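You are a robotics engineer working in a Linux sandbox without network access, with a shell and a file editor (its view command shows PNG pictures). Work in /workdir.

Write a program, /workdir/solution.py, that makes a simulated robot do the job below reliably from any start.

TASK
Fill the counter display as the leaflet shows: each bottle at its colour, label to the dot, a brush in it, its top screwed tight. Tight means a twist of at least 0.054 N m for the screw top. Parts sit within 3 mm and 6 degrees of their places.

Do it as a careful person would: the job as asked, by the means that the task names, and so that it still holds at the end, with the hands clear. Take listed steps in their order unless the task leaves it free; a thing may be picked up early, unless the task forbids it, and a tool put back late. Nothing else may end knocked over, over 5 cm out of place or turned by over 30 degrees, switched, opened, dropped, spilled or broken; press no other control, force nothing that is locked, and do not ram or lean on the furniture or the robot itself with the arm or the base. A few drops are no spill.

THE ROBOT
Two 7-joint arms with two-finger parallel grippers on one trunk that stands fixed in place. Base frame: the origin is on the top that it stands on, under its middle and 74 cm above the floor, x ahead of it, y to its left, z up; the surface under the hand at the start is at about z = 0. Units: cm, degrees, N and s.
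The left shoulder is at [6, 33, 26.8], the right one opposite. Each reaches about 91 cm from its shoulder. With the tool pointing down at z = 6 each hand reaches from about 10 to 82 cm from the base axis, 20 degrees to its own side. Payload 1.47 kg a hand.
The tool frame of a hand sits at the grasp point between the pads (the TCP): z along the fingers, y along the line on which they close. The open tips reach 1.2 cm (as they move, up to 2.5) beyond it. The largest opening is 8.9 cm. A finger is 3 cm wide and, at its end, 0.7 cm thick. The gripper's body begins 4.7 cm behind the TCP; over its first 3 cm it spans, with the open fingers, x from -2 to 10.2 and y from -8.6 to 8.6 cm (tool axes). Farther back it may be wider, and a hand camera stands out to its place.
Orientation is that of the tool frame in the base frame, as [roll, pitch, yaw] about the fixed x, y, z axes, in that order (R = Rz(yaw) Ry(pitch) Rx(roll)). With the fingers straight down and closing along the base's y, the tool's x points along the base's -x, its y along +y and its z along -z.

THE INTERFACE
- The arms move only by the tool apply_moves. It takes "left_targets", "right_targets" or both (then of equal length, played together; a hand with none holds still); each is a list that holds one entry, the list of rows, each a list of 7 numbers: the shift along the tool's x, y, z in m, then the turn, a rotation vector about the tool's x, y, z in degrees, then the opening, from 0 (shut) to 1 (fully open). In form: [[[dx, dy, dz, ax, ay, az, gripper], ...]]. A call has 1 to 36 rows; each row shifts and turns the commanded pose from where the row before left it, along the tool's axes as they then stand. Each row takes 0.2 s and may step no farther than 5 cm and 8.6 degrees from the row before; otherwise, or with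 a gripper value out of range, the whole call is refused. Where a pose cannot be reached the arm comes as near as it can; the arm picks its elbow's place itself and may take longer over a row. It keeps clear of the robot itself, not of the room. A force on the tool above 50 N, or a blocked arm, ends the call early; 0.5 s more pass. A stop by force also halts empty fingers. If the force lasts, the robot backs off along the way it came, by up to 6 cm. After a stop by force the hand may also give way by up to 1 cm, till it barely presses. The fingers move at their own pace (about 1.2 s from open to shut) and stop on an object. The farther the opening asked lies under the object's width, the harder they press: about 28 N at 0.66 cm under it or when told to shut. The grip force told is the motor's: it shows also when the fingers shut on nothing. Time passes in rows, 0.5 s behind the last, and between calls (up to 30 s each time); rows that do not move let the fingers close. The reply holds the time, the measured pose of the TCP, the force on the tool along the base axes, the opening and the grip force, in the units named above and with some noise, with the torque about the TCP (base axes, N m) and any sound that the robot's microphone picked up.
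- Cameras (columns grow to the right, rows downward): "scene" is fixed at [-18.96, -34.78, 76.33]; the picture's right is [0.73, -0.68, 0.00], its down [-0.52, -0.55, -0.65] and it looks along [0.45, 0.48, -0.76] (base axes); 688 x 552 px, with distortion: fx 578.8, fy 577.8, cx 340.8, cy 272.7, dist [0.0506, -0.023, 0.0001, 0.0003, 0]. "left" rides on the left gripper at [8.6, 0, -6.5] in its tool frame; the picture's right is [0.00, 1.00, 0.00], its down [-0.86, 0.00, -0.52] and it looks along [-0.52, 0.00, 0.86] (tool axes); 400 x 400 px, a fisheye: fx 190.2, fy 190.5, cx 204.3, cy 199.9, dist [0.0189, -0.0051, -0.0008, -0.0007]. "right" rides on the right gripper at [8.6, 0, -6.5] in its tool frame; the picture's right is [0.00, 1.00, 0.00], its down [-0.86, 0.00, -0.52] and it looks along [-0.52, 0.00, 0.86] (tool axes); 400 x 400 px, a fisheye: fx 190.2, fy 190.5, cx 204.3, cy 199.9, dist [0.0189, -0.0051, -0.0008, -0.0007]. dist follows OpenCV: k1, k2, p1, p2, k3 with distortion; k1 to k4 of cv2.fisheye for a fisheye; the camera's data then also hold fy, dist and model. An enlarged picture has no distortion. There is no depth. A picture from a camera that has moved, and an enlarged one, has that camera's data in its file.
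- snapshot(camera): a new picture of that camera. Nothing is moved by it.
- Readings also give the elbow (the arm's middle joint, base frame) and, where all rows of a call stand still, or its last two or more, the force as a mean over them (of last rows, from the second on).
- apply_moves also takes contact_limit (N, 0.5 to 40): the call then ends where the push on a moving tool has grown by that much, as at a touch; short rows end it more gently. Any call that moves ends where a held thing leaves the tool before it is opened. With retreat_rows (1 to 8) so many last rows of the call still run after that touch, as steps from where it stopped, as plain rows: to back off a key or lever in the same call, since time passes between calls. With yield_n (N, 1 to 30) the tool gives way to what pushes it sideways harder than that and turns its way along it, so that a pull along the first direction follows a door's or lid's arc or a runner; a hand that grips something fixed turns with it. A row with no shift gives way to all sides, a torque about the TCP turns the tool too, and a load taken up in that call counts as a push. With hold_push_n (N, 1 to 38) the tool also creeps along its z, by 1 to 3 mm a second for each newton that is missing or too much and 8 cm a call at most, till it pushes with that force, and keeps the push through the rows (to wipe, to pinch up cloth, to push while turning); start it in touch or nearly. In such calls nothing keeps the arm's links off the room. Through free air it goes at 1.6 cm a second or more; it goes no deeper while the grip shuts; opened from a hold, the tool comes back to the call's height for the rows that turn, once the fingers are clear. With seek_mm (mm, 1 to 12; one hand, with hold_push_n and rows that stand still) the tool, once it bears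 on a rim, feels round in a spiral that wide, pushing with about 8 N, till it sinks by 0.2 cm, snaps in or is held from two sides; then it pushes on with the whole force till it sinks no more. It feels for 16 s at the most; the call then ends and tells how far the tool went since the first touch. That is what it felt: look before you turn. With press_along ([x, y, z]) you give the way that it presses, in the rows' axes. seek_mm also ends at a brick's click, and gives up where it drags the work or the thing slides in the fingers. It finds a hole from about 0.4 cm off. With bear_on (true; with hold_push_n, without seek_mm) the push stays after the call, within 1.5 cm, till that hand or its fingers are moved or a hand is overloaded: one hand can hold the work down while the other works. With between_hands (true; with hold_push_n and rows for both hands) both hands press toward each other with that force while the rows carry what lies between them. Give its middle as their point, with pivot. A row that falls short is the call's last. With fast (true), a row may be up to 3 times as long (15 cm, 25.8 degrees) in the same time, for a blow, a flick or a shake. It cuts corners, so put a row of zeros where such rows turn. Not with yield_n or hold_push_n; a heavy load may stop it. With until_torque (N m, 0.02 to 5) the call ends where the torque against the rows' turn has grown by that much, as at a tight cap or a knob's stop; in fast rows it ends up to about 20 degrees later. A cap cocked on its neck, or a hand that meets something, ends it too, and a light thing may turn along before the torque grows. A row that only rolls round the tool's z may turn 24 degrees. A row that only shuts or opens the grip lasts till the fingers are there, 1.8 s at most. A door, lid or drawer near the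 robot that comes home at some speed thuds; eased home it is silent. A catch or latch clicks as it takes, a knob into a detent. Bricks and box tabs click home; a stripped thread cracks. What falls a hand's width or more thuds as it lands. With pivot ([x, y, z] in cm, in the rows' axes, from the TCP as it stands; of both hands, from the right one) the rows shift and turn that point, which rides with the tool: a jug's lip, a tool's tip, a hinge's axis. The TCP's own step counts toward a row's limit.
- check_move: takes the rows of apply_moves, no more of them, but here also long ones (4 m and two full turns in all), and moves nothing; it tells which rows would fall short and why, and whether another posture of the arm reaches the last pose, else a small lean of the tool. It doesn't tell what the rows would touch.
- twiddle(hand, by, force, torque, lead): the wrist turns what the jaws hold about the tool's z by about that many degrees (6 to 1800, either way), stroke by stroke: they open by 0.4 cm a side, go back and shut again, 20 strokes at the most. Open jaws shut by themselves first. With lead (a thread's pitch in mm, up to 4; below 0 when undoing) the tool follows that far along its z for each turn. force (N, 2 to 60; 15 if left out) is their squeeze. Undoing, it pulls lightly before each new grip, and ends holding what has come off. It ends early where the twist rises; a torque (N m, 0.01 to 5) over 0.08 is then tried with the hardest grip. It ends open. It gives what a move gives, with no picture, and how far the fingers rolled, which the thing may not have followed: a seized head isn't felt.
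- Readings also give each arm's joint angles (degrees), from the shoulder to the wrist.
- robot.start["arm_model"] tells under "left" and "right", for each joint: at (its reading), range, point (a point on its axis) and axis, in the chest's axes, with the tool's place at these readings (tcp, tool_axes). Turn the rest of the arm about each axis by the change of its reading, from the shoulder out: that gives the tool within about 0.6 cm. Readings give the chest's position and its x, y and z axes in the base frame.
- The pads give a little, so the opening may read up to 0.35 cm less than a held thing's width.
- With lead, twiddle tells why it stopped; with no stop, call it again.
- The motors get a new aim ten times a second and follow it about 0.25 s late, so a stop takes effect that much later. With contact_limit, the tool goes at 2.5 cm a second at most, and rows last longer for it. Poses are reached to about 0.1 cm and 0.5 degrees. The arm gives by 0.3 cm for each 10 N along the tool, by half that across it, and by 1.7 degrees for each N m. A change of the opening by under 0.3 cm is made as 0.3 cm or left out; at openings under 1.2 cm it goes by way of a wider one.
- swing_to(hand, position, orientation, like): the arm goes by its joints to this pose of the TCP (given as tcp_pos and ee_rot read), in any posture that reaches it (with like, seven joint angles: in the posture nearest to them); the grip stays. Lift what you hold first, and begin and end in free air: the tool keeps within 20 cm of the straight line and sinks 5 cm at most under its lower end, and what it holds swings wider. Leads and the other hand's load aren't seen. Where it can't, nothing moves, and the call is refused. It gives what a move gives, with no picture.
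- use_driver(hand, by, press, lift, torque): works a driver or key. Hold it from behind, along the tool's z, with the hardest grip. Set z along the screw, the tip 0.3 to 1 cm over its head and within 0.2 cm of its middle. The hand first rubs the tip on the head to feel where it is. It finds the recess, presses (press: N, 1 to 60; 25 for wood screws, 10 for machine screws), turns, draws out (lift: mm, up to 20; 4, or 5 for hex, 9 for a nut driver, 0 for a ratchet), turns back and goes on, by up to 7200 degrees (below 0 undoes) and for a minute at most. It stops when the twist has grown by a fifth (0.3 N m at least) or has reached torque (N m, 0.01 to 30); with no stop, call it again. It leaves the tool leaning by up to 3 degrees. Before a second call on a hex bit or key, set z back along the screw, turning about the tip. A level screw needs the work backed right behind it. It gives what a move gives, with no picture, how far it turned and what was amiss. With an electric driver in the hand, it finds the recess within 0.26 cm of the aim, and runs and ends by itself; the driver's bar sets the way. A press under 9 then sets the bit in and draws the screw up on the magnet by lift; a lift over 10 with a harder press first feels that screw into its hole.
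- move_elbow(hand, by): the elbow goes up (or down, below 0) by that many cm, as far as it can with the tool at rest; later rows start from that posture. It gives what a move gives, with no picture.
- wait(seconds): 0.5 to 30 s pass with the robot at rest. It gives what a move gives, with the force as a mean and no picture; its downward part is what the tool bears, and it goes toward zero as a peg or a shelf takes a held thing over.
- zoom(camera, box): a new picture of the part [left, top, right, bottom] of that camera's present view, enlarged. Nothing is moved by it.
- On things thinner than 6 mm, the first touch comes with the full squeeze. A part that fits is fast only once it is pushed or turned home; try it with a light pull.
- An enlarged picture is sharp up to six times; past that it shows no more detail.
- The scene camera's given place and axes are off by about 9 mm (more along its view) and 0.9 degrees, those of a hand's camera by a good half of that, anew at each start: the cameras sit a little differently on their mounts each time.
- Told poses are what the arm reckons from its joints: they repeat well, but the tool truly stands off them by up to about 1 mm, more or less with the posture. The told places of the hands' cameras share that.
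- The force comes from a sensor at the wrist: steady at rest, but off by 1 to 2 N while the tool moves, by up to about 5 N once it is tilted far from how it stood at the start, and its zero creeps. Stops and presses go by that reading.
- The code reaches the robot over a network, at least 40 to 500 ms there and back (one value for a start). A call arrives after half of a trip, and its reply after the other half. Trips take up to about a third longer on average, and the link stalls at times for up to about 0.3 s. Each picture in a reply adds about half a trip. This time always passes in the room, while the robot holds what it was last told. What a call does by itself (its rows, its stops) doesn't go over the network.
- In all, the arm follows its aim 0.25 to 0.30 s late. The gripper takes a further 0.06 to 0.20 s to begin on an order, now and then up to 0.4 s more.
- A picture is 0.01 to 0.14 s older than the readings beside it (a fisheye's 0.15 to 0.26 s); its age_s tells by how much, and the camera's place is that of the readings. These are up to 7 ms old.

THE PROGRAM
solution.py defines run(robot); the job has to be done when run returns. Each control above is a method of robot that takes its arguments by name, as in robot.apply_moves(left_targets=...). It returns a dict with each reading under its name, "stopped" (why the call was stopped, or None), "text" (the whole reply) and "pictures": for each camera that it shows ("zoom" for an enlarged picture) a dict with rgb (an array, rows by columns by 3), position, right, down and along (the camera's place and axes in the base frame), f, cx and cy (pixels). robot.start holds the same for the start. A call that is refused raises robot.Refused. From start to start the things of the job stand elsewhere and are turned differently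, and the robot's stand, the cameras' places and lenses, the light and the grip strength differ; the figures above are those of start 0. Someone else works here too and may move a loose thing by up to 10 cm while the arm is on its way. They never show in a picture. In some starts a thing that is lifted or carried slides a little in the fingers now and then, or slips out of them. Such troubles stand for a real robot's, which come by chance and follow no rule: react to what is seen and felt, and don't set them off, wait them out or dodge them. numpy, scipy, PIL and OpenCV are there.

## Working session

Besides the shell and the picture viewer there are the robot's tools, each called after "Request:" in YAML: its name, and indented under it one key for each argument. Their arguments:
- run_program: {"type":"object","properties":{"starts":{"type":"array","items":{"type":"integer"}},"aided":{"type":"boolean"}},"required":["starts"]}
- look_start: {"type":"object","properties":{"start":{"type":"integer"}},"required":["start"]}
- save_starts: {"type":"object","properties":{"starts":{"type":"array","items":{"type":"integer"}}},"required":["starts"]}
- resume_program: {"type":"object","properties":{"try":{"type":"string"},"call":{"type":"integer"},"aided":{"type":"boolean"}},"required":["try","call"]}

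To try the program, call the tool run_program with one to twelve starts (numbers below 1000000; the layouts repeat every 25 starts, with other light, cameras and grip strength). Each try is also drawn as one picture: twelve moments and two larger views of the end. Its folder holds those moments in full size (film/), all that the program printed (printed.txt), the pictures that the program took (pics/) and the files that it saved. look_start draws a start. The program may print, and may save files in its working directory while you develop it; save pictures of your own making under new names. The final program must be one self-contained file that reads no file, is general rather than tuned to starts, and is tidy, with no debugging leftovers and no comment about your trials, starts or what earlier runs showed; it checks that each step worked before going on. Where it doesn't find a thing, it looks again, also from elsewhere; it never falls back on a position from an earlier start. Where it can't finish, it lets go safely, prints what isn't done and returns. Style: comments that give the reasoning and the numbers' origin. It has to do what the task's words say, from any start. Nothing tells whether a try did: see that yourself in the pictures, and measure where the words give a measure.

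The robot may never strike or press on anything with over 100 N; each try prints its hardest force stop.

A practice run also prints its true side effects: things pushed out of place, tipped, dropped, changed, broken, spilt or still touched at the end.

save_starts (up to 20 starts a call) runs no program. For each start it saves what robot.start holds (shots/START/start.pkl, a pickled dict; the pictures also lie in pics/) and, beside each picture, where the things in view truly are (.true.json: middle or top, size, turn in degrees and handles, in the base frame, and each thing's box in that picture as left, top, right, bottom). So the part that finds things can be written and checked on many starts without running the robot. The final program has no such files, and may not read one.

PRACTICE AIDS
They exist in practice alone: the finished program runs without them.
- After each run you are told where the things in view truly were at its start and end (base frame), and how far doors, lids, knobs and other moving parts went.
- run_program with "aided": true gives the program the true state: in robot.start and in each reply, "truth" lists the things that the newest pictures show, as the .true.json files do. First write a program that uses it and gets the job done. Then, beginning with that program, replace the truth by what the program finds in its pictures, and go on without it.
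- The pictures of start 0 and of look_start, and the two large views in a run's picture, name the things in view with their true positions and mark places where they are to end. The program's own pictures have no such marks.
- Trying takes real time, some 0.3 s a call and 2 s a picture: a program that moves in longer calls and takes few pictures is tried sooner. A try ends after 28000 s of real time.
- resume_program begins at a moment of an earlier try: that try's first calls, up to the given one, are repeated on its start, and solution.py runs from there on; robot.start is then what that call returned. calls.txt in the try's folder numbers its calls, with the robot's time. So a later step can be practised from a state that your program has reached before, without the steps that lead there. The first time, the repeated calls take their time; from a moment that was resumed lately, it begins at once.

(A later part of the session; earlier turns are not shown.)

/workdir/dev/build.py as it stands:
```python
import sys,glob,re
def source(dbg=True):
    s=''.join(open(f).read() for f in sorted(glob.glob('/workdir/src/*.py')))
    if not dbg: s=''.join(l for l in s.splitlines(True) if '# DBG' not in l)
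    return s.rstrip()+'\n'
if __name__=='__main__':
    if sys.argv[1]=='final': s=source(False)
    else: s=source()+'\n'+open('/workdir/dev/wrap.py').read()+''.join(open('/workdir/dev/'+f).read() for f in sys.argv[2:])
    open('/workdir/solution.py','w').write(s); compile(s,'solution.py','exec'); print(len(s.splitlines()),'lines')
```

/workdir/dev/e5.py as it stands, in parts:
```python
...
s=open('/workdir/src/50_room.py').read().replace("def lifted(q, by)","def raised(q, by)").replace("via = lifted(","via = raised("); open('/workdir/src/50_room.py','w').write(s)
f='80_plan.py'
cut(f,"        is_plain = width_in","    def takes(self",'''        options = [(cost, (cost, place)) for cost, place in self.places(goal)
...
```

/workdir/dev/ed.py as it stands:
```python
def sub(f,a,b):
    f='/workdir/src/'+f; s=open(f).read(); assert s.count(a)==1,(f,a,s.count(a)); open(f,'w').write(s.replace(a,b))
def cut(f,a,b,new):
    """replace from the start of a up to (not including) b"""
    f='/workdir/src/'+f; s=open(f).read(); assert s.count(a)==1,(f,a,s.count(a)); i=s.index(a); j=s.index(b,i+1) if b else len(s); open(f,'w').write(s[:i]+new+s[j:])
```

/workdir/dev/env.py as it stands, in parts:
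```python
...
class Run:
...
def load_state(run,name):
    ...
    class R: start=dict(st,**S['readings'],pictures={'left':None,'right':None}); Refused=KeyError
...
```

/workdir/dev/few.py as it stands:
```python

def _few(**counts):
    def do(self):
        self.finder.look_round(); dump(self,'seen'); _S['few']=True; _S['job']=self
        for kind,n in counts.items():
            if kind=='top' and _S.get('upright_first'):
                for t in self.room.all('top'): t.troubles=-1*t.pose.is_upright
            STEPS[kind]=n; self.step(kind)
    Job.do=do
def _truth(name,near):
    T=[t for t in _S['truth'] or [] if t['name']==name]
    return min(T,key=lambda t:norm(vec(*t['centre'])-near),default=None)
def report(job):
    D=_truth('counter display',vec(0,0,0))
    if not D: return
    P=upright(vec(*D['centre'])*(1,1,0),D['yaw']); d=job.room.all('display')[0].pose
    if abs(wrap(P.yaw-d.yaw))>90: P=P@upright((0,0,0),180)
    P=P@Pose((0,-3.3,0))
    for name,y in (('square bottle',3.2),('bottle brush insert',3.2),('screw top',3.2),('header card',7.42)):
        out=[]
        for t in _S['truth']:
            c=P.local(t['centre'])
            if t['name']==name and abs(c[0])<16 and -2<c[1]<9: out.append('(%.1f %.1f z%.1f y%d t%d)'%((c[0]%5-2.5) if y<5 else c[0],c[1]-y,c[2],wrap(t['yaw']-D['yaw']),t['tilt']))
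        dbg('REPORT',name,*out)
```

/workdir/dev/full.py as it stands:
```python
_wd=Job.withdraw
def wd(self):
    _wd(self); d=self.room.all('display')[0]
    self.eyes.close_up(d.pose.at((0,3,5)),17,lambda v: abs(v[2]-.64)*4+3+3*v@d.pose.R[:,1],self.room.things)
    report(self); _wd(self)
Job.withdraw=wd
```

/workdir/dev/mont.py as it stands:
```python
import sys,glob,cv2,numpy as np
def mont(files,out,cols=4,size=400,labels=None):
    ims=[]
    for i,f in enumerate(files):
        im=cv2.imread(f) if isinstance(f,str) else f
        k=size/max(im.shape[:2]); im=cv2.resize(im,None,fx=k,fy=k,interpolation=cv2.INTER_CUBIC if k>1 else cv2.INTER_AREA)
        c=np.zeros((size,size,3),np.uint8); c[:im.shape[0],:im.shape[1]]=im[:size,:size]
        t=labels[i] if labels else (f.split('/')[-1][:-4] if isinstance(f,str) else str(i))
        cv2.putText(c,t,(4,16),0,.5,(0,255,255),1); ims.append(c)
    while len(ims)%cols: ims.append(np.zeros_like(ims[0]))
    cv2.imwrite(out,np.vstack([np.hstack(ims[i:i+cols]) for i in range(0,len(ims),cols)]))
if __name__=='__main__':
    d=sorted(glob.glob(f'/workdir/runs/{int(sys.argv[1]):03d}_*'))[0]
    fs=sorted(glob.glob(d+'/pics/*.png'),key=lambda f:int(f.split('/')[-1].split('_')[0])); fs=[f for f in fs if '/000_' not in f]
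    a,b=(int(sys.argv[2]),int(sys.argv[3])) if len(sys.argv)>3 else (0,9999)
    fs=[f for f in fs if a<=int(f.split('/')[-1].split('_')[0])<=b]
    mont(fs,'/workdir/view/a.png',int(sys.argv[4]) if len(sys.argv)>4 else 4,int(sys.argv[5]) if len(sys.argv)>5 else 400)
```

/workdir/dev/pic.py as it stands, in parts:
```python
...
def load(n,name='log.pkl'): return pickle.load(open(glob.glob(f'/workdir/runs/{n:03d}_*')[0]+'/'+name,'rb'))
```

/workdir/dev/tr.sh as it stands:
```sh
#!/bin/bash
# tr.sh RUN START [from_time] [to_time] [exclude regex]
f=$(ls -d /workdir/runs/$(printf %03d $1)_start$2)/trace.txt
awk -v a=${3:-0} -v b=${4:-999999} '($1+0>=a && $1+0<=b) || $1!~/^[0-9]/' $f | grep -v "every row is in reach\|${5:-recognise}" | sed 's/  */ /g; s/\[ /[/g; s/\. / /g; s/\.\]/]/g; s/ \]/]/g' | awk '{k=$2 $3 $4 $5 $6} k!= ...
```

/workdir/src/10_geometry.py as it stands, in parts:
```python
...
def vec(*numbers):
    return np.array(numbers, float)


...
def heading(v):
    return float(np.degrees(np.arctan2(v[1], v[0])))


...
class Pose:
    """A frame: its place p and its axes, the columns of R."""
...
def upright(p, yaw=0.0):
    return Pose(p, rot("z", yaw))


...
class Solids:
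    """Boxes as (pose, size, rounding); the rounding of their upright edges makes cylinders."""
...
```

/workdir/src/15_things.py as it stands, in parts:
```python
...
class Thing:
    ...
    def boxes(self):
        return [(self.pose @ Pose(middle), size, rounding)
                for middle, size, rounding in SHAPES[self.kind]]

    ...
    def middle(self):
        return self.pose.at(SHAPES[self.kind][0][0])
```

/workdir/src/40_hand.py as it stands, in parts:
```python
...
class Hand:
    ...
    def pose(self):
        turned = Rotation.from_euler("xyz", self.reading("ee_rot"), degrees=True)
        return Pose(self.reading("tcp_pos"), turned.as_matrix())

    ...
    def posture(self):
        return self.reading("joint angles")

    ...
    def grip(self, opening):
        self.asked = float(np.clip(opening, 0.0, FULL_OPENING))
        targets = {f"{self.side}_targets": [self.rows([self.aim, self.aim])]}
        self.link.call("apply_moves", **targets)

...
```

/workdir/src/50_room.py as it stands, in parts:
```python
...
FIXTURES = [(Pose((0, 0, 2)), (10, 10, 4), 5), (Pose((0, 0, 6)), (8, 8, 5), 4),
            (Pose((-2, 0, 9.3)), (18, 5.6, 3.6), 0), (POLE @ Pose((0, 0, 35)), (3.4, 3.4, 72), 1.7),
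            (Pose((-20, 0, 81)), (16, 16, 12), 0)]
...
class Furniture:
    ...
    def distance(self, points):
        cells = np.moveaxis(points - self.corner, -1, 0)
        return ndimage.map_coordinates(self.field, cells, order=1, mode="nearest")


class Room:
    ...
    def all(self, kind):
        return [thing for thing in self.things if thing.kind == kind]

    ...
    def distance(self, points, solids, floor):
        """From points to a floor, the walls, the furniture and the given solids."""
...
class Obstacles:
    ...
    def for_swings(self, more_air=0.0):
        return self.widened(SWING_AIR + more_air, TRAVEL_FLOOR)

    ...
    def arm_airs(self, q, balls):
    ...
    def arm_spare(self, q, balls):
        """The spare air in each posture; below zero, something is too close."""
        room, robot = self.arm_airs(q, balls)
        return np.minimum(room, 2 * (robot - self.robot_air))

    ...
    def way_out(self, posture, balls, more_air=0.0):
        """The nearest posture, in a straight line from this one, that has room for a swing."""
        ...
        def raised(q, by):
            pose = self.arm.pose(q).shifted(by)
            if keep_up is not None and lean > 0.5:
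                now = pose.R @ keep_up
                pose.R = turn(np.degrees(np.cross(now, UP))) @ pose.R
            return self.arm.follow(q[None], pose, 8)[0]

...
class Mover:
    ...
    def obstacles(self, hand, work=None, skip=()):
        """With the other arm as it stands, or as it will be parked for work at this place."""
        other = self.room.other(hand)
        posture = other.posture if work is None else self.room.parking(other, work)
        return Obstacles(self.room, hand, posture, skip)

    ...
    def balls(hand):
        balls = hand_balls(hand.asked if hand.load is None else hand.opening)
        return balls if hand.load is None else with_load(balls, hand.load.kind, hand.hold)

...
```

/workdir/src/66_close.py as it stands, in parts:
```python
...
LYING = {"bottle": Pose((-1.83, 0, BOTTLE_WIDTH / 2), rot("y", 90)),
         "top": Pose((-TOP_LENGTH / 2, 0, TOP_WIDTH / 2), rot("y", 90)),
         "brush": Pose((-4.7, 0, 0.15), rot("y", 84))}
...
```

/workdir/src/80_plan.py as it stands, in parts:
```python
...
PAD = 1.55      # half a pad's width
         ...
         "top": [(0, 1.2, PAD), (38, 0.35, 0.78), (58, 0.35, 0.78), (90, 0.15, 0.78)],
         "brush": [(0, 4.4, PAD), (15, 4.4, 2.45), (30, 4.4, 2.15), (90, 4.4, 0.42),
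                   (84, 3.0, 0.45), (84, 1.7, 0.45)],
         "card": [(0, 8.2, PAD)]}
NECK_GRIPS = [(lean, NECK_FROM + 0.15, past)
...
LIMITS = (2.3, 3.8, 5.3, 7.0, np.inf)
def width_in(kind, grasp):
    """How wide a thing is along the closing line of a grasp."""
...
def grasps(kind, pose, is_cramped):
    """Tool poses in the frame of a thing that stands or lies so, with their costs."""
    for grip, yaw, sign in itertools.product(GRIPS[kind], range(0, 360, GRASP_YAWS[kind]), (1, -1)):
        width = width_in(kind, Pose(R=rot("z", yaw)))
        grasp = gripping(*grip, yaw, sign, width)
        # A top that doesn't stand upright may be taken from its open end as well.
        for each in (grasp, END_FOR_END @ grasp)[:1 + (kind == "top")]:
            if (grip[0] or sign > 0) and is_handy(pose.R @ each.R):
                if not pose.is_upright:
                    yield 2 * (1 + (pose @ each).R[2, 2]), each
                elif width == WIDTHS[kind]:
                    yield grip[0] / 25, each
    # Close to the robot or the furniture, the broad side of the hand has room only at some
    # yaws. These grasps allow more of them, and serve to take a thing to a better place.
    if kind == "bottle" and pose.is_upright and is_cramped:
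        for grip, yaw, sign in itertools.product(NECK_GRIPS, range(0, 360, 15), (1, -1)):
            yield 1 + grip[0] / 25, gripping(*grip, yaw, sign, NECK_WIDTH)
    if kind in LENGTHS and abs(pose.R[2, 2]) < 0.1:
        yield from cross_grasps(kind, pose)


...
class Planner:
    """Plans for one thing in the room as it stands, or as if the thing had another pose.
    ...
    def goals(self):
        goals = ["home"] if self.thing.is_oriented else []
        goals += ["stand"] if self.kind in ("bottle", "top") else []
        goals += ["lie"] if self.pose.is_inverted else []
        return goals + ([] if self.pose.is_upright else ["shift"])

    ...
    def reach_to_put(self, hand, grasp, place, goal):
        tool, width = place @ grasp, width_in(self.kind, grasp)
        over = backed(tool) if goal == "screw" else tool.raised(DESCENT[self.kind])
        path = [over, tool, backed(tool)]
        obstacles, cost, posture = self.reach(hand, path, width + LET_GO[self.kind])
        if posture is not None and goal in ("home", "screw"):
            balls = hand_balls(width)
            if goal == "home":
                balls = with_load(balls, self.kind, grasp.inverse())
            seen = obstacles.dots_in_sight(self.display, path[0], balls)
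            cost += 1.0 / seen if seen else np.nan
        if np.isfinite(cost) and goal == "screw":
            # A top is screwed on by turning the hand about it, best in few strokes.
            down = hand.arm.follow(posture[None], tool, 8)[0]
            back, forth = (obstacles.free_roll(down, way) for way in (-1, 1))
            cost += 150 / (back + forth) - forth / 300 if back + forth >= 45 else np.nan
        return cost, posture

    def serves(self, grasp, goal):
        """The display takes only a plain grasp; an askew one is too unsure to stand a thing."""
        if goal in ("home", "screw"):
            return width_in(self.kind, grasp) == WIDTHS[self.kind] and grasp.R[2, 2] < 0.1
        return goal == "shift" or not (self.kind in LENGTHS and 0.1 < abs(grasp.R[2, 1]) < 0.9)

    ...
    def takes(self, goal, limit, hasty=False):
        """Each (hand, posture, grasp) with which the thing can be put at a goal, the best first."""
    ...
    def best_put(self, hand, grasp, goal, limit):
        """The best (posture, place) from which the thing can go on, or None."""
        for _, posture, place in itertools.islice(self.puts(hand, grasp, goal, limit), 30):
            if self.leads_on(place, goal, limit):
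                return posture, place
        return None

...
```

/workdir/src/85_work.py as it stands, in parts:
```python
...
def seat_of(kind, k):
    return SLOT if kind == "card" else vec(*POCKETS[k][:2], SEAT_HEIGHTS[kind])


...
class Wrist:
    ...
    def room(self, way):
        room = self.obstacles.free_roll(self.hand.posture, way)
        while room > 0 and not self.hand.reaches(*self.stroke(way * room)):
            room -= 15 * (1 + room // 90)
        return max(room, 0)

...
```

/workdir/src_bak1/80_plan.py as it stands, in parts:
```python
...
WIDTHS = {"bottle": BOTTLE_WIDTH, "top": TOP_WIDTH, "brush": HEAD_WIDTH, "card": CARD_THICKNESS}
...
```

```bash
cd /workdir/dev; for s in 150 151 152; do echo "=== $s"; grep -n "DROP\|TROUBLE\|found\|plan \|DONE brush\|GLITCH" ../runs/040_start$s/trace.txt | sed 's/  */ /g' | cut -d: -f2- | awk '$1>230' | cut -c1-130 | head -60; done
```

```text
=== 150
256 plan home 2.3
295 plan home 2.3
343 plan home 2.3
380 plan home 2.3
415 plan home 2.3
441 plan home 2.3
470 DROP brush [22.96 -0.03 7.74]
470 TROUBLE a brush isn't where it was
472 plan home 2.3
510 DONE brush 1 (array([ 0.02, 0.01, -2.1 ]), 43.0, 0)
510 plan home 2.3
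538 DROP brush [24.83 -2.93 7.94]
538 TROUBLE a brush isn't where it was
540 plan home 2.3
568 DROP brush [21.38 -5.01 7.76]
568 TROUBLE a brush isn't where it was
570 plan home 2.3
606 DONE brush 2 (array([ 0.08, -0.07, -2.1 ]), 13.0, 0)
606 plan home 2.3
644 DONE brush 3 (array([-0.01, 0.03, -2.1 ]), -17.0, 0)
644 plan home 2.3
684 DONE brush 4 (array([ 0.03, -0.07, -2.1 ]), -27.0, 0)
684 plan home 2.3
728 DONE brush 5 (array([-0.03, -0.04, -2.1 ]), -27.0, 0)
728 plan home 2.3
771 DONE brush 6 (array([-0.05, -0.04, -2.1 ]), -71.0, 0)
775 plan home 2.3
792 DROP top [31.24 33.03 9.56]
792 TROUBLE a top isn't where it was
820 found top [24.31 38.52 1.7 ] -1.0 (array([-11.21, 4.78, 0. ]), -76.0, 0)
820 plan shift 2.3
876 plan lie 2.3
908 REFUSED swing_to it found no way there; nothing moved [115.25 -25.95 2.08 165.4 -43.06 81.29 160.12] [56.9, -26.9, 13.0, 169.4
911 REFUSED swing_to it found no way there; nothing moved [115.25 -25.95 2.08 165.4 -43.06 81.29 160.12] [83.3, -26.6, 10.3, 167.4
925 plan home 2.3
993 TROUBLE the top doesn't go over the brush's head
1018 plan shift 2.3
1053 plan home 2.3
1068 DROP top [37.04 11.61 4.05]
1068 TROUBLE a top isn't where it was
1087 found top [37.94 8.69 0.95] 0.0 (array([-24.84, 34.61, 0.75]), -76.0, 0)
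1090 plan home 2.3
1106 DROP top [37.91 7.94 11.44]
1106 TROUBLE a top isn't where it was
1125 found top [36.3 5.77 1.7 ] -1.0 (array([-23.2 , 37.53, 0. ]), -76.0, 0)
1125 plan shift 2.3
1171 plan lie 2.3
1211 plan home 2.3
1326 plan home 2.3
1441 plan shift 2.3
1472 plan home 2.3
1582 plan home 2.3
1691 plan home 2.3
1801 plan home 2.3
1911 plan home 2.3
1926 DROP card [38.06 -7.15 10.62]
1926 TROUBLE a card isn't where it was
1928 plan home 2.3
=== 151
244 found top [12.07 17.27 0.95] 0.0 (array([0.03, 0.13, 0.05]), 133.0, 90)
252 found bottle [24.31 25.93 1.85] 1.0 (array([-0.01, 0.17, 0.65]), 70.0, 0)
256 found top [34.04 18.32 1.7 ] 1.0 (array([-21.94, -0.92, -0.7 ]), 133.0, 90)
276 found bottle [ 6.2 -49.91 1.85] 1.0 (array([ 0. , -0.09, 0.65]), -22.0, 0)
292 plan stand 2.3
330 plan home 2.3
397 plan home 2.3
451 plan home 2.3
501 plan home 2.3
541 plan home 2.3
608 plan home 2.3
635 TROUBLE a bottle isn't where it was
639 found bottle [20.89 34.24 1.85] 1.0 (array([0.01, 0.16, 0.65]), 154.0, 0)
662 plan home 2.3
721 plan home 2.3
759 DROP brush [22.67 -7.35 11.59]
759 TROUBLE a brush isn't where it was
1160 found brush [40.87 -3.66 0.64] 0.1 (array([-1.97, 0.36, -0.14]), -84.0, 84)
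1181 TROUBLE a brush isn't where it was
1190 found brush [40.85 -3.65 0.64] 0.1 (array([-1.95, 0.35, -0.14]), -84.0, 84)
1190 plan home 2.3
1228 DROP brush [ 29.72 -27.1 9.48]
1228 TROUBLE a brush isn't where it was
1314 plan home 2.3
1348 DROP brush [ 21.92 -38.3 8.42]
1348 TROUBLE a brush isn't where it was
1406 found brush [ 22.67 -43.74 0.64] 0.1 (array([ 2.03, -0.46, -0.24]), 77.0, 84)
1426 plan home 2.3
1472 DONE brush 1 (array([ 0.04, 0.15, -2.1 ]), -56.0, 0)
1624 REFUSED swing_to it found no way there; nothing moved [ 75.85 1.32 34.6 39.73 -13.92 115.75 48.75] [98.1, 34.7, 19.0, 58.3, 7
1768 found brush [ 29.86 -22.3 0.64] 0.1 (array([ 1.74, -1. , 1.06]), 59.0, 118)
1788 TROUBLE a brush isn't where it was
1889 plan home 2.3
1934 DONE brush 2 (array([ 0.02, 0.04, -2.1 ]), 3.0, 0)
2343 plan home 2.3
2391 DONE brush 3 (array([ 0.03, 0.1 , -2.1 ]), 4.0, 0)
2542 found brush [ 29.86 -22.3 0.64] 0.1 (array([ 1.74, -1. , 1.06]), 59.0, 118)
2561 TROUBLE a brush isn't where it was
2680 TROUBLE a brush isn't where it was
2690 found brush [ 22.67 -43.76 0.64] 0.1 (array([ 2.03, -0.44, -0.14]), 77.0, 84)
2710 TROUBLE a brush isn't where it was
2720 found brush [ 22.64 -43.74 0.64] 0.1 (array([ 2.06, -0.46, -0.14]), 77.0, 84)
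2740 TROUBLE a brush isn't where it was
2749 found brush [40.85 -3.65 0.64] 0.1 (array([-1.95, 0.35, -0.14]), -84.0, 84)
2769 TROUBLE a brush isn't where it was
2778 found brush [40.84 -3.64 0.64] 0.1 (array([-1.94, 0.34, -0.14]), -84.0, 84)
2805 TROUBLE a brush isn't where it was
2815 found brush [ 22.65 -43.74 0.64] 0.1 (array([ 2.05, -0.46, -0.14]), 77.0, 84)
2835 TROUBLE a brush isn't where it was
2844 found brush [ 22.69 -43.73 0.64] 0.1 (array([ 2.01, -0.47, -0.14]), 77.0, 84)
2862 TROUBLE a brush isn't where it was
2871 found brush [40.85 -3.66 0.64] 0.1 (array([-1.95, 0.36, -0.14]), -84.0, 84)
2890 TROUBLE a brush isn't where it was
2899 found brush [40.85 -3.65 0.64] 0.1 (array([-1.95, 0.35, -0.14]), -84.0, 84)
2928 TROUBLE a brush isn't where it was
2937 found brush [ 22.67 -43.73 0.64] 0.1 (array([ 2.03, -0.47, -0.14]), 77.0, 84)
2957 TROUBLE a brush isn't where it was
2967 found brush [ 22.66 -43.73 0.64] 0.1 (array([ 2.04, -0.47, -0.14]), 77.0, 84)
2986 TROUBLE a brush isn't where it was
2994 found brush [40.84 -3.65 0.64] 0.1 (array([-1.94, 0.35, -0.14]), -84.0, 84)
=== 152
240 found bottle [ 7.15 -52.55 1.85] 1.0 (array([-0.05, -0.05, 0.65]), -124.0, 0)
253 plan home 2.3
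259 TROUBLE a bottle isn't where it was
283 found bottle [ 5.63 -46.96 1.85] 1.0 (array([-0.03, 0.06, 0.65]), -137.0, 0)
296 plan home 2.3
331 plan home 2.3
372 plan home 2.3
434 plan home 2.3
484 plan home 2.3
526 plan home 2.3
559 plan home 2.3
599 DONE brush 1 (array([-0.05, 0.03, -2.1 ]), 65.0, 0)
599 plan home 2.3
621 DROP brush [ 17.66 -42.38 8.2 ]
621 TROUBLE a brush isn't where it was
677 found brush [ 9.01 -52.24 0.64] 0.1 (array([-1.61, -1.26, -0.24]), -50.0, 84)
677 plan home 2.3
704 DROP brush [ 15.97 -49.91 11.52]
704 TROUBLE a brush isn't where it was
709 plan home 2.3
745 DONE brush 2 (array([ 0.08, 0.06, -2.1 ]), 0.0, 0)
745 plan home 2.3
780 DONE brush 3 (array([-0.03, 0.06, -2.1 ]), 0.0, 0)
780 plan home 2.3
813 DONE brush 4 (array([ 0.02, 0.08, -2.1 ]), 2.0, 0)
857 TROUBLE a brush isn't where it was
865 found brush [ 9.03 -52.19 0.64] 0.1 (array([-1.63, -1.31, -0.24]), -50.0, 84)
865 plan home 2.3
892 DROP brush [ 23.1 -41.72 8.29]
892 TROUBLE a brush isn't where it was
921 found brush [ 22.73 -40.6 0.64] 0.1 (array([ 0.27, -2. , -0.24]), -8.0, 84)
937 TROUBLE a brush isn't where it was
943 found brush [ 22.76 -40.65 0.64] 0.1 (array([ 0.24, -1.95, -0.24]), -8.0, 84)
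960 TROUBLE a brush isn't where it was
966 found brush [ 22.71 -40.67 0.64] 0.1 (array([ 0.29, -1.93, -0.24]), -8.0, 84)
1003 TROUBLE a brush isn't where it was
1010 found brush [ 9.01 -52.21 0.64] 0.1 (array([-1.61, -1.29, -0.24]), -50.0, 84)
1052 TROUBLE a brush isn't where it was
1059 found brush [ 9.01 -52.23 0.64] 0.1 (array([-1.61, -1.27, -0.24]), -50.0, 84)
1078 TROUBLE a brush isn't where it was
1085 found brush [ 22.72 -40.65 0.64] 0.1 (array([ 0.28, -1.95, -0.24]), -8.0, 84)
1101 TROUBLE a brush isn't where it was
1107 found brush [ 22.74 -40.64 0.64] 0.1 (array([ 0.26, -1.96, -0.24]), -8.0, 84)
1153 TROUBLE a brush isn't where it was
1160 found brush [ 9. -52.2 0.64] 0.1 (array([-1.6 , -1.3 , -0.24]), -50.0, 84)
1202 TROUBLE a brush isn't where it was
1210 found brush [ 9.03 -52.2 0.64] 0.1 (array([-1.63, -1.3 , -0.24]), -50.0, 84)
1230 TROUBLE a brush isn't where it was
1237 found brush [ 22.73 -40.64 0.64] 0.1 (array([ 0.27, -1.96, -0.24]), -8.0, 84)
1253 TROUBLE a brush isn't where it was
1260 found brush [ 22.74 -40.64 0.64] 0.1 (array([ 0.26, -1.96, -0.24]), -8.0, 84)
1304 TROUBLE a brush isn't where it was
```

```bash
cd /workdir/dev; W=170 ./tr.sh 40 152 660 710 xxx; echo; W=170 ./tr.sh 40 152 810 1060 xxx | head -70
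```

```text
668 spots [0.79 0.73 0.71 0.58 0.52 0.5 0.48 0.38 0.36 0.27 0.19 0.19 0.18 0.16 0.16 0.16 0.16 0.16]
673 recognise [8.79 -52.43 0] [0.17 0.21 0.09 0.8 0.31 0.26]
677 recognise [8.79 -52.43 0] [0.15 0.15 0.08 0.67 0.22 0.25]
677 found brush [9.01 -52.24 0.64] 0.1 (array([-1.61, -1.26, -0.24]), -50.0, 84)
677 plan home 2.3
677 TAKE brush 1 [15.95 -49.71 5.5] right lean 15.0 [-59 -35 -1 160 0 70 1]
694 confirm brush 0.86 [-0.01 -0.16 -0] 0.0 0.76
699 gripped brush right 1.19 [-0.03 -0.03 0.01]
700 PUT home 2.3 [24.5 -13.63 1.9] [30 -32 24 155 0 63 -56]
703 TEXT apply_moves ['heard: thud']
704 DROP brush [15.97 -49.91 11.52]
704 TROUBLE a brush isn't where it was
709 confirm brush 0.87 [0.03 0.06 0] 0.0 1.0
709 plan home 2.3
709 TAKE brush 1 [19.83 -48.74 5.5] right lean 0.03 [-49 -54 0 171 0 63 132]

810 feel brush 0.0 0.0 -0.05
813 DONE brush 4 (array([0.02, 0.08, -2.1]), 2.0, 0)
857 TROUBLE a brush isn't where it was
860 recognise [9.01 -52.24 0] [0.17 0.21 0.09 0.77 0.31 0.22]
865 recognise [9.01 -52.24 0] [0.14 0.11 0.14 0.78 0.23 0.26]
865 found brush [9.03 -52.19 0.64] 0.1 (array([-1.63, -1.31, -0.24]), -50.0, 84)
865 plan home 2.3
865 TAKE brush 4 [15.96 -49.81 5.5] right lean 15.0 [-52 -39 4 163 -6 69 150]
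881 confirm brush 0.9 [-0.11 0.15 0] 0.0 0.96
887 gripped brush right 1.19 [-0.04 -0.02 -0.02]
888 PUT home 2.3 [24.63 -28.58 1.9] [11 -43 6 162 -0 75 164]
892 DROP brush [23.1 -41.72 8.29]
892 TROUBLE a brush isn't where it was
896 confirm brush 0.0 [-0.1 0.1 0] 0.0 1.0
913 block rack 0.88 [17.04 -45.83 0] -76.0
917 recognise [22.81 -41.72 0] [0.2 0.26 0.1 0.82 0.39 0.31]
921 recognise [22.81 -41.72 0] [0.22 0.14 0.2 0.64 0.27 0.25]
921 found brush [22.73 -40.6 0.64] 0.1 (array([0.27, -2 , -0.24]), -8.0, 84)
937 TROUBLE a brush isn't where it was
940 recognise [22.73 -40.6 0] [0.2 0.27 0.27 0.83 0.34 0.3]
943 recognise [22.73 -40.6 0] [0.24 0.19 0.21 0.67 0.25 0.24]
943 found brush [22.76 -40.65 0.64] 0.1 (array([0.24, -1.95, -0.24]), -8.0, 84)
960 TROUBLE a brush isn't where it was
963 recognise [22.76 -40.65 0] [0.19 0.26 0.19 0.83 0.35 0.23]
966 found brush [22.71 -40.67 0.64] 0.1 (array([0.29, -1.93, -0.24]), -8.0, 84)
1003 TROUBLE a brush isn't where it was
1006 recognise [9.03 -52.19 0] [0.17 0.25 0.09 0.78 0.3 0.24]
1010 recognise [9.03 -52.19 0] [0.13 0.14 0.14 0.78 0.23 0.26]
1010 found brush [9.01 -52.21 0.64] 0.1 (array([-1.61, -1.29, -0.24]), -50.0, 84)
1052 TROUBLE a brush isn't where it was
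1055 recognise [9.01 -52.21 0] [0.16 0.21 0.18 0.78 0.3 0.27]
1059 recognise [9.01 -52.21 0] [0.13 0.17 0.09 0.78 0.23 0.27]
1059 found brush [9.01 -52.23 0.64] 0.1 (array([-1.61, -1.27, -0.24]), -50.0, 84)
```

```bash
cd /workdir/dev; cat f3.py; cat feas.py | head -50; for s in 153 157 159; do echo "=== $s"; grep -n "DROP\|TROUBLE\|found\|plan \|DONE brush\|GLITCH" ../runs/040_start$s/trace.txt | sed 's/  */ /g' | cut -d: -f2- | awk '$1>280' | grep -v "plan home 2.3" | cut -c1-110 | head -34; done
```

```text
from feas import *
L=layouts()
def why(k,kind,xy,n=4,state=None):
    job=load_state(L[k],'seen') if state is None else load_state(*state); room=job.room
    for h in room.hands: h.failed_postures=[]
    th=min(room.all(kind),key=lambda t:norm(t.middle[:2]-xy)); th.marks[:]=0; th.marks[0]=2
    if kind=='top':
        D=room.all('display')[0]
        for kk in('bottle','brush'):
            for i,t in enumerate(room.all(kk)[:6]): t.pose=D.pose@Pose(seat_of(kk,i)); t.base=D; t.home=i
    pl=Planner(room,job.mover,th,seat_of(kind,2)); out=[]; bad=[]
    print('L',k,kind,th.middle,'yaw',int(th.pose.yaw),'axis',th.pose.R[:,2],'near:',[(t.kind,t.middle[:2].round(1)) for t in room.things if t is not th and norm(t.middle-th.middle)<14 and t.base is None],'display',room.all('display')[0].pose.p,int(room.all('display')[0].pose.yaw),'furn %.1f'%room.furniture.distance(th.middle[None])[0])
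    for c,g in grasps(kind,th.pose,True):
        for h in room.hands:
            cost,q=pl.reach_to_take(h,g); tool=th.pose@g; o=job.mover.obstacles(h,tool.p,[th]); b=hand_balls(width_in(kind,g)+OPEN[kind])
            path=along_path([backed(tool),tool,lifted(kind,tool)],3,20); rm,rb,_=o.hand_airs(np.array([p.p for p in path]),np.array([p.R for p in path]),b)
            Q=h.arm.inverse(tool); Q=Q[h.arm.slack(Q)>3]
            if not len(Q): continue
            a=np.transpose(o.arm_airs(Q,b)); i=a.min(axis=1).argmax()
            info='%s w%.1f lean%d h%d hand %.1f/%.1f arm %.1f/%.1f %s'%(h.side[0],width_in(kind,g),np.degrees(np.arccos(-tool.R[2,2]*.9999)),heading(-tool.R[:,2]),rm.min(),rb.min(),*a[i],Q[i].round())
            (out if q is not None else bad).append((cost if q is not None else -min(rb.min(),rm.min(),a[i].min()),info))
    for c,i in sorted(out)[:n]: print('   ok %.1f'%c,i)
    for c,i in sorted(bad)[:n]: print('   no',i)
if __name__=='__main__':
    why(7,'bottle',(5.2,-24)); why(13,'bottle',(14.5,27.6)); why(13,'bottle',(12.8,40.9)); why(18,'bottle',(42.3,-31.7)); why(5,'top',(-1.9,40.6)); why(11,'top',(15,35)); why(15,'top',(6.5,-6.1))
from env import *
import sys
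def layouts():
    L={}
    for n in (21,22,23,24,25,26,27,28,29):
        for d in rundirs(n):
            if glob.glob(d+'/state_seen*'): L[int(d.split('start')[-1])%25]=d
    return L
if __name__=='__main__':
  L=layouts(); what=sys.argv[1]
  for k in ([int(a) for a in sys.argv[2:]] or sorted(L)):
    job=load_state(L[k],'seen'); room=job.room; D=room.all('display')[0]; t0=time.time(); out=[]
    if what=='screw':
        # final state: everything in the display
        for kind in('bottle','brush','top'):
            for i,t in enumerate(room.all(kind)[:6]): t.pose=D.pose@Pose(seat_of(kind,i)); t.base=D; t.home=i
        for i,top in enumerate(room.all('top')[:6]):
            c=Planner(room,job.mover,top,seat_of('top',i)).best_screwing()
            if c:
                h,q,pl,g=c; o=job.mover.obstacles(h,pl.p,[top]); dn=h.arm.follow(q[None],pl@g,8)[0]
            out.append('%s%d(%d+%d)'%(h.side[0],round(np.degrees(np.arcsin(g.R[0,2]))),o.free_roll(dn,-1),o.free_roll(dn,1)) if c else 'NONE%s'%top.middle[:2].round(1))
    else:
        for t in list(room.all(what)):
            t.marks[:]=0; t.marks[0]=2
            pl=Planner(room,job.mover,t,seat_of(what,2)); got=None
            for limit,goal in itertools.product(LIMITS,pl.goals()):
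                for hand,posture,grasp in itertools.islice(pl.takes(goal,limit),6):
                    if pl.best_put(hand,grasp,goal,limit): got=(goal,limit); break
                if got: break
            out.append('%s%d'%(got[0][:2],LIMITS.index(got[1])) if got else 'NONE%s'%t.middle[:2].round(1))
            room.things.remove(t) if got else None
    print(k,L[k][-12:],*out,'%.0fs'%(time.time()-t0),flush=True)
=== 153
567 DROP brush [ 24.11 -36.3 8.57]
567 TROUBLE a brush isn't where it was
996 DROP brush [ 21.61 -39.59 8.14]
996 TROUBLE a brush isn't where it was
1058 REFUSED swing_to it found no way there; nothing moved [-64.17 -77.27 -4.33 166.75 4.86 86.3 -65.42] [-49.
1060 REFUSED swing_to it found no way there; nothing moved [-64.17 -77.27 -4.33 166.75 4.86 86.3 -65.42] [-56.
1100 DONE brush 1 (array([ 0.02, 0.06, -2.1 ]), -88.0, 0)
1240 found brush [ 21.03 -34.74 2.84] 0.1 (array([ 0.17, -1.96, -0.34]), -139.0, 80)
1417 TROUBLE a brush isn't where it was
1427 found brush [ 21.07 -34.71 2.84] 0.1 (array([ 0.13, -1.99, -0.34]), -139.0, 80)
1466 DONE brush 2 (array([-0.01, 0.05, -2.1 ]), -59.0, 0)
1595 REFUSED swing_to it found no way there; nothing moved [85.37 -3.27 15.97 61.67 8.96 94.19 48.24] [98.3, 3
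1597 REFUSED swing_to it found no way there; nothing moved [85.37 -3.27 15.97 61.67 8.96 94.19 48.24] [91.4, 1
1597 REFUSED swing_to it found no way there; nothing moved [88.39 5.51 17.49 60.29 8.28 93.59 47.47] [91.4, 14
1680 REFUSED swing_to it found no way there; nothing moved [85.72 -3.19 15.17 61.61 9.77 94.17 48.11] [86.1, -
1681 REFUSED swing_to it found no way there; nothing moved [85.72 -3.19 15.17 61.61 9.77 94.17 48.11] [88.9, -
1681 REFUSED swing_to it found no way there; nothing moved [87.31 -6. 14.33 56.1 2.68 97.13 51. ] [88.9, -8.8,
1689 REFUSED swing_to it found no way there; nothing moved [102.09 36.18 4.54 80.51 -11.73 56.89 51.45] [77.2,
1691 REFUSED swing_to it found no way there; nothing moved [102.09 36.18 4.54 80.51 -11.73 56.89 51.45] [88.8,
1692 REFUSED swing_to it found no way there; nothing moved [102.09 36.18 4.54 80.51 -11.73 56.89 51.45] [95.4,
1697 REFUSED swing_to it found no way there; nothing moved [85.64 -3.24 15.4 61.64 9.67 94.21 47.86] [98.5, 31
1698 REFUSED swing_to it found no way there; nothing moved [85.64 -3.24 15.4 61.64 9.67 94.21 47.86] [91.5, 13
1698 REFUSED swing_to it found no way there; nothing moved [88.57 5.33 16.9 60.52 8.99 93.46 47.03] [91.5, 13.
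1858 DROP brush [ 25.77 -28.79 8.65]
1858 TROUBLE a brush isn't where it was
1977 DONE brush 3 (array([ 0.04, 0.08, -2.1 ]), -59.0, 0)
2094 REFUSED swing_to it found no way there; nothing moved [96.95 33.15 20.86 62.05 6.69 84.93 45.37] [67.2, -
2102 REFUSED swing_to it found no way there; nothing moved [85.35 -3.17 15.78 61.4 9.52 94.46 48.08] [98.2, 32
2105 REFUSED swing_to it found no way there; nothing moved [85.35 -3.17 15.78 61.4 9.52 94.46 48.08] [91.2, 14
2105 REFUSED swing_to it found no way there; nothing moved [88.28 5.67 17.29 60. 8.91 93.88 47.14] [91.2, 14.5
2196 REFUSED swing_to it found no way there; nothing moved [85.32 -3.45 15.88 62.03 9.17 93.92 48.26] [98.2, 3
2198 REFUSED swing_to it found no way there; nothing moved [85.32 -3.45 15.88 62.03 9.17 93.92 48.26] [91.1, 1
2198 REFUSED swing_to it found no way there; nothing moved [88.21 5.42 17.39 60.47 8.58 93.51 47.48] [91.1, 14
2233 found brush [ 42.21 -27.97 0.64] 0.1 (array([-1.71, 1.07, -0.14]), -124.0, 84)
=== 157
314 DROP bottle [25.26 13.49 8.08]
314 TROUBLE a bottle isn't where it was
346 found bottle [33.59 17.47 1.4 ] 0.0 (array([ 0.21, -0.47, -0. ]), 20.0, 90)
352 plan shift 2.3
380 plan stand 2.3
523 plan stand 3.8
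533 TROUBLE a bottle isn't where it was
542 found bottle [ 5.14 -24.05 1.85] 1.0 (array([0.06, 0.05, 0.65]), 110.0, 0)
590 DROP bottle [ 26.77 -33.01 9.7 ]
590 TROUBLE a bottle isn't where it was
648 found bottle [ 20.15 -44.09 1.4 ] 0.0 (array([ 0.15, 0.49, -0. ]), -21.0, 90)
648 plan stand 2.3
662 REFUSED swing_to it found no way there; nothing moved [-105.66 21.28 70.46 166.2 71.87 98.19 -166.89] [-92
663 REFUSED swing_to it found no way there; nothing moved [-105.66 21.28 70.46 166.2 71.87 98.19 -166.89] [-95
664 REFUSED swing_to it found no way there; nothing moved [-105.66 21.28 70.46 166.2 71.87 98.19 -166.89] [-98
664 REFUSED swing_to it found no way there; nothing moved [-105.66 21.28 70.46 166.2 71.87 98.19 -166.89] [-98
664 REFUSED swing_to it found no way there; nothing moved [-105.66 21.28 70.46 166.2 71.87 98.19 -166.89] [-98
869 plan stand 5.3
890 DROP bottle [ 5.21 -19.2 9.9 ]
890 TROUBLE a bottle isn't where it was
936 found bottle [ 14.7 -16.58 1.4 ] 0.0 (array([-0.4 , -0.32, -0. ]), 138.0, 90)
936 plan shift 2.3
976 plan stand 2.3
995 REFUSED swing_to it found no way there; nothing moved [ 0.99 -25.35 -5.83 166.18 63.71 66.44 -136.51] [8.4
1098 DONE brush 1 (array([ 0.04, 0.01, -2.1 ]), -94.0, 0)
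1145 DONE brush 2 (array([ 0.01, 0.09, -2.1 ]), -124.0, 0)
1181 DROP brush [21.1 -0.69 11.86]
1181 TROUBLE a brush isn't where it was
1237 found brush [29.43 4.15 0.64] 0.1 (array([ 1.57, 1.35, -0.14]), 177.0, 84)
1237 plan home 5.3
1310 TROUBLE there is no free way for the right arm
1310 TROUBLE there is no free way for the right arm
1310 TROUBLE there is no free way for the right arm
1310 TROUBLE there is no free way for the right arm
=== 159
282 found bottle [25.53 34.12 1.85] 1.0 (array([-0.03, 0.08, 0.65]), -154.0, 0)
415 DROP bottle [ 28.93 -23.4 3.49]
415 TROUBLE a bottle isn't where it was
461 found bottle [ 29.14 -18.64 1.4 ] 0.0 (array([-0.04, 0.54, -0. ]), -3.0, 90)
461 plan shift 2.3
496 plan stand 2.3
515 REFUSED swing_to it found no way there; nothing moved [ 91.88 18.83 -17.76 119.17 -94.3 33.11 128.11] [46.
706 DROP bottle [38.12 59.11 12.53]
706 TROUBLE a bottle isn't where it was
710 found bottle [38.13 59.11 1.85] 1.0 (array([-0.03, -0.01, 0.65]), -118.0, 0)
813 DONE brush 1 (array([-0.06, -0.05, -2.1 ]), 155.0, 0)
848 DROP brush [28.87 3.22 8.5 ]
848 TROUBLE a brush isn't where it was
881 found brush [25.57 6.26 0.64] 0.1 (array([ 1.43, -1.36, -0.24]), -133.0, 84)
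929 TROUBLE a brush isn't where it was
938 found brush [25.57 6.27 0.64] 0.1 (array([ 1.43, -1.37, -0.24]), -133.0, 84)
990 DONE brush 2 (array([-0.05, 0.14, -2.1 ]), 1.0, 0)
1037 DONE brush 3 (array([-0.06, 0.04, -2.1 ]), -84.0, 0)
1073 DROP brush [24.96 6.31 10.26]
1073 TROUBLE a brush isn't where it was
1136 found brush [34.74 -6.53 0.64] 0.1 (array([-1.84, 1.03, -0.14]), -147.0, 84)
1187 TROUBLE a brush isn't where it was
1196 found brush [34.7 -6.53 0.64] 0.1 (array([-1.8 , 1.03, -0.14]), -147.0, 84)
1252 DONE brush 4 (array([ 0. , 0.02, -2.1 ]), -86.0, 0)
1252 plan shift 5.3
1319 DROP brush [28.44 2.52 10.89]
1319 TROUBLE a brush isn't where it was
1326 found brush [24.58 5.78 0.64] 0.1 (array([ 1.62, -1.18, -0.24]), 74.0, 84)
1326 plan shift 5.3
1391 plan home 3.8
1469 TROUBLE a display isn't where it was
1535 DONE brush 5 (array([-0.11, 0.07, -2.1 ]), -163.0, 0)
1535 plan shift 3.8
1619 plan home 3.8
```

```bash
cd /workdir/dev; W=200 ./tr.sh 40 157 1236 1400 xxx | head -20; ls ../runs/040_start157/*.pkl; cat > h1.py <<'EOF'
from env import *
job=load_state('/workdir/runs/040_start157','trouble_1310'); room=job.room
for h in room.hands: print(h.side,h.posture,h.pose.p,h.pose.R[:,2],h.load and h.load.kind,len(h.failed_postures),h.failed_postures[-1:])
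h=room.hands[1]; o=job.mover.obstacles(h); b=job.mover.balls(h)
print(o.arm_airs(h.posture[None],b), o.for_swings().arm_spare(h.posture[None],b), o.way_out(h.posture,b))
g=h.failed_postures[-1]; print(o.arm_airs(g[None],b),o.way_out(g,b),h.arm.pose(g).p)
EOF
python3 h1.py
```

```text
1237 recognise [29.25 4.33 0] [0.16 0.16 0.08 0.85 0.24 0.23]
1237 found brush [29.43 4.15 0.64] 0.1 (array([1.57, 1.35, -0.14]), 177.0, 84)
1237 plan home 5.3
1237 TAKE brush 2 [29.43 4.15 0.64] right lean 90.0 [47 9 11 129 0 49 -164]
1283 confirm brush 0.84 [-0.07 0.02 0] 0.04 0.91
1289 gripped brush right 1.2 [0.05 0.01 -0.01]
1290 PUT home 5.3 [19.02 10.71 1.9] [148 75 -63 94 -15 90 117]
1310 TROUBLE there is no free way for the right arm
1310 PUT home inf [19.02 10.71 1.9] [-25 -97 99 94 7 89 99]
1343 DROP brush [32.9 7.27 7.15]
1357 REPORT square bottle (-0.0 0.2 z3.7 y0 t0) (-0.0 0.2 z3.7 y0 t0) (0.0 0.2 z3.7 y0 t0) (0.0 0.1 z3.7 y-1 t0) (-0.0 -0.1 z3.7 y0 t0) (0.0 -0.0 z3.7 y0 t0)
1357 REPORT bottle brush insert (-0.0 0.2 z4.5 y-6 t0) (-0.1 0.2 z4.5 y-36 t0)
1357 REPORT screw top
1357 REPORT header card
1362 END real 1399.61 cpu 528.62
../runs/040_start157/log.pkl
../runs/040_start157/state_seen_229.pkl
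../runs/040_start157/state_trouble_1180.pkl
../runs/040_start157/state_trouble_1309.pkl
../runs/040_start157/state_trouble_313.pkl
../runs/040_start157/state_trouble_533.pkl
../runs/040_start157/state_trouble_589.pkl
../runs/040_start157/state_trouble_889.pklTraceback (most recent call last):
  File "/workdir/dev/h1.py", line 2, in <module>
    job=load_state('/workdir/runs/040_start157','trouble_1310'); room=job.room
  File "/workdir/dev/env.py", line 27, in load_state
    d=run.d if hasattr(run,'d') else run; S=pickle.load(open(sorted(glob.glob(f'{d}/state_{name}*.pkl'))[0],'rb')); st=pickle.load(open(d+'/log.pkl','rb'))['start']
                                                             ~~~~~~~~~~~~~~~~~~~~~~~~~~~~~~~~~~~~~~~~~~~^^^
IndexError: list index out of range
```

```bash
cd /workdir/dev; python3 - <<'EOF'
from ed import *
sub('80_plan.py','''         "brush": [(0, 4.4, PAD), (15, 4.4, 2.45), (30, 4.4, 2.15), (90, 4.4, 0.42),
                   (84, 3.0, 0.45), (84, 1.7, 0.45)],
''','''         "brush": [(0, 4.4, PAD), (15, 4.4, 2.45), (30, 4.4, 2.15), (45, 2.5, 0.52),
                   (58, 2.3, 0.52), (84, 3.0, 0.48), (84, 1.7, 0.48), (115, 4.4, -0.85)],
''')
sub('80_plan.py','''        tool, width = place @ grasp, width_in(self.kind, grasp)
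        over = backed''','''        tool, width = place @ grasp, width_in(self.kind, grasp)
        if self.kind == "brush" and goal == "home" and grasp.R[2, 2] > -0.8:
            tool = tool.raised(1.0)     # the pads stop on the bottle; the brush slides home
        over = backed''')
sub('80_plan.py','''            return width_in(self.kind, grasp) == WIDTHS[self.kind] and grasp.R[2, 2] < 0.1
''','''            steep = grasp.R[2, 2] < (-0.5 if self.kind == "brush" else 0.1)
            return steep and width_in(self.kind, grasp) == WIDTHS[self.kind]
''')
sub('80_plan.py','''                    yield grip[0] / 25, each
''','''                    yield grip[0] / 25, each
''')
EOF
cat > h2.py <<'EOF'
from env import *
C=[(151,40.87,-3.66,None),(151,22.67,-43.74,None),(152,9.01,-52.24,None),(152,22.73,-40.6,None),(153,42.21,-27.97,None),(157,29.43,4.15,None),(159,25.57,6.26,None),(159,34.74,-6.53,None),(159,24.58,5.78,None)]
F=[(38.9,-3.3),(24.7,-44.2),(7.4,-53.5),(23,-42.6),(40.5,-26.9),(31,5.5),(27,4.9),(32.9,-5.5),(26.2,4.6)]
for (n,x,y,_),f in zip(C,F):
    job=load_state('/workdir/runs/040_start%d'%n,'seen'); room=job.room; D=room.all('display')[0]
    for i,t in enumerate(room.all('bottle')[:6]): t.pose=D.pose@Pose(seat_of('bottle',i)); t.base=D; t.home=i
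    th=room.all('brush')[0]; th.base=None; th.pose=upright((x,y,0),heading(vec(x-f[0],y-f[1])))@LYING['brush']
    t0=time.time(); pl=Planner(room,job.mover,th,seat_of('brush',2)); got=None
    for limit,goal in itertools.product(LIMITS,pl.goals()):
        for hand,posture,grasp in itertools.islice(pl.takes(goal,limit),6):
            if pl.best_put(hand,grasp,goal,limit): got=(goal,limit,hand.side,round(np.degrees(np.arccos(-grasp.R[2,2])))); break
        if got: break
    oth=Solids(FIXTURES+[b for t in room.things if t is not th for b in t.boxes()])
    print(n,x,y,got,'air head %.1f tip %.1f'%(oth.distance(th.middle[None])[0],oth.distance(th.pose.p[None])[0]),'furn %.1f'%room.furniture.distance(th.middle[None])[0],'%.0fs'%(time.time()-t0))
EOF
python3 h2.py
```

```text
151 40.87 -3.66 None air head 10.0 tip 6.4 furn 1.5 0s
151 22.67 -43.74 None air head 1.3 tip 3.2 furn 19.3 0s
152 9.01 -52.24 ('shift', 2.3, 'right', 115) air head 5.0 tip 9.3 furn 20.5 2s
152 22.73 -40.6 None air head 2.5 tip 2.3 furn 21.5 0s
153 42.21 -27.97 ('shift', 2.3, 'right', 115) air head 8.0 tip 7.6 furn 6.1 2s
157 29.43 4.15 ('home', 2.3, 'left', 45) air head 5.2 tip 8.8 furn 10.8 1s
159 25.57 6.26 ('shift', 2.3, 'left', 84) air head 2.1 tip 5.6 furn 17.2 1s
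159 34.74 -6.53 ('shift', 2.3, 'left', 84) air head 0.9 tip 5.5 furn 13.6 2s
159 24.58 5.78 ('shift', 2.3, 'left', 84) air head 2.5 tip 5.5 furn 17.2 2s
```

```bash
cd /workdir/dev; python3 build.py dev few.py full.py
```

```text
2847 lines
```

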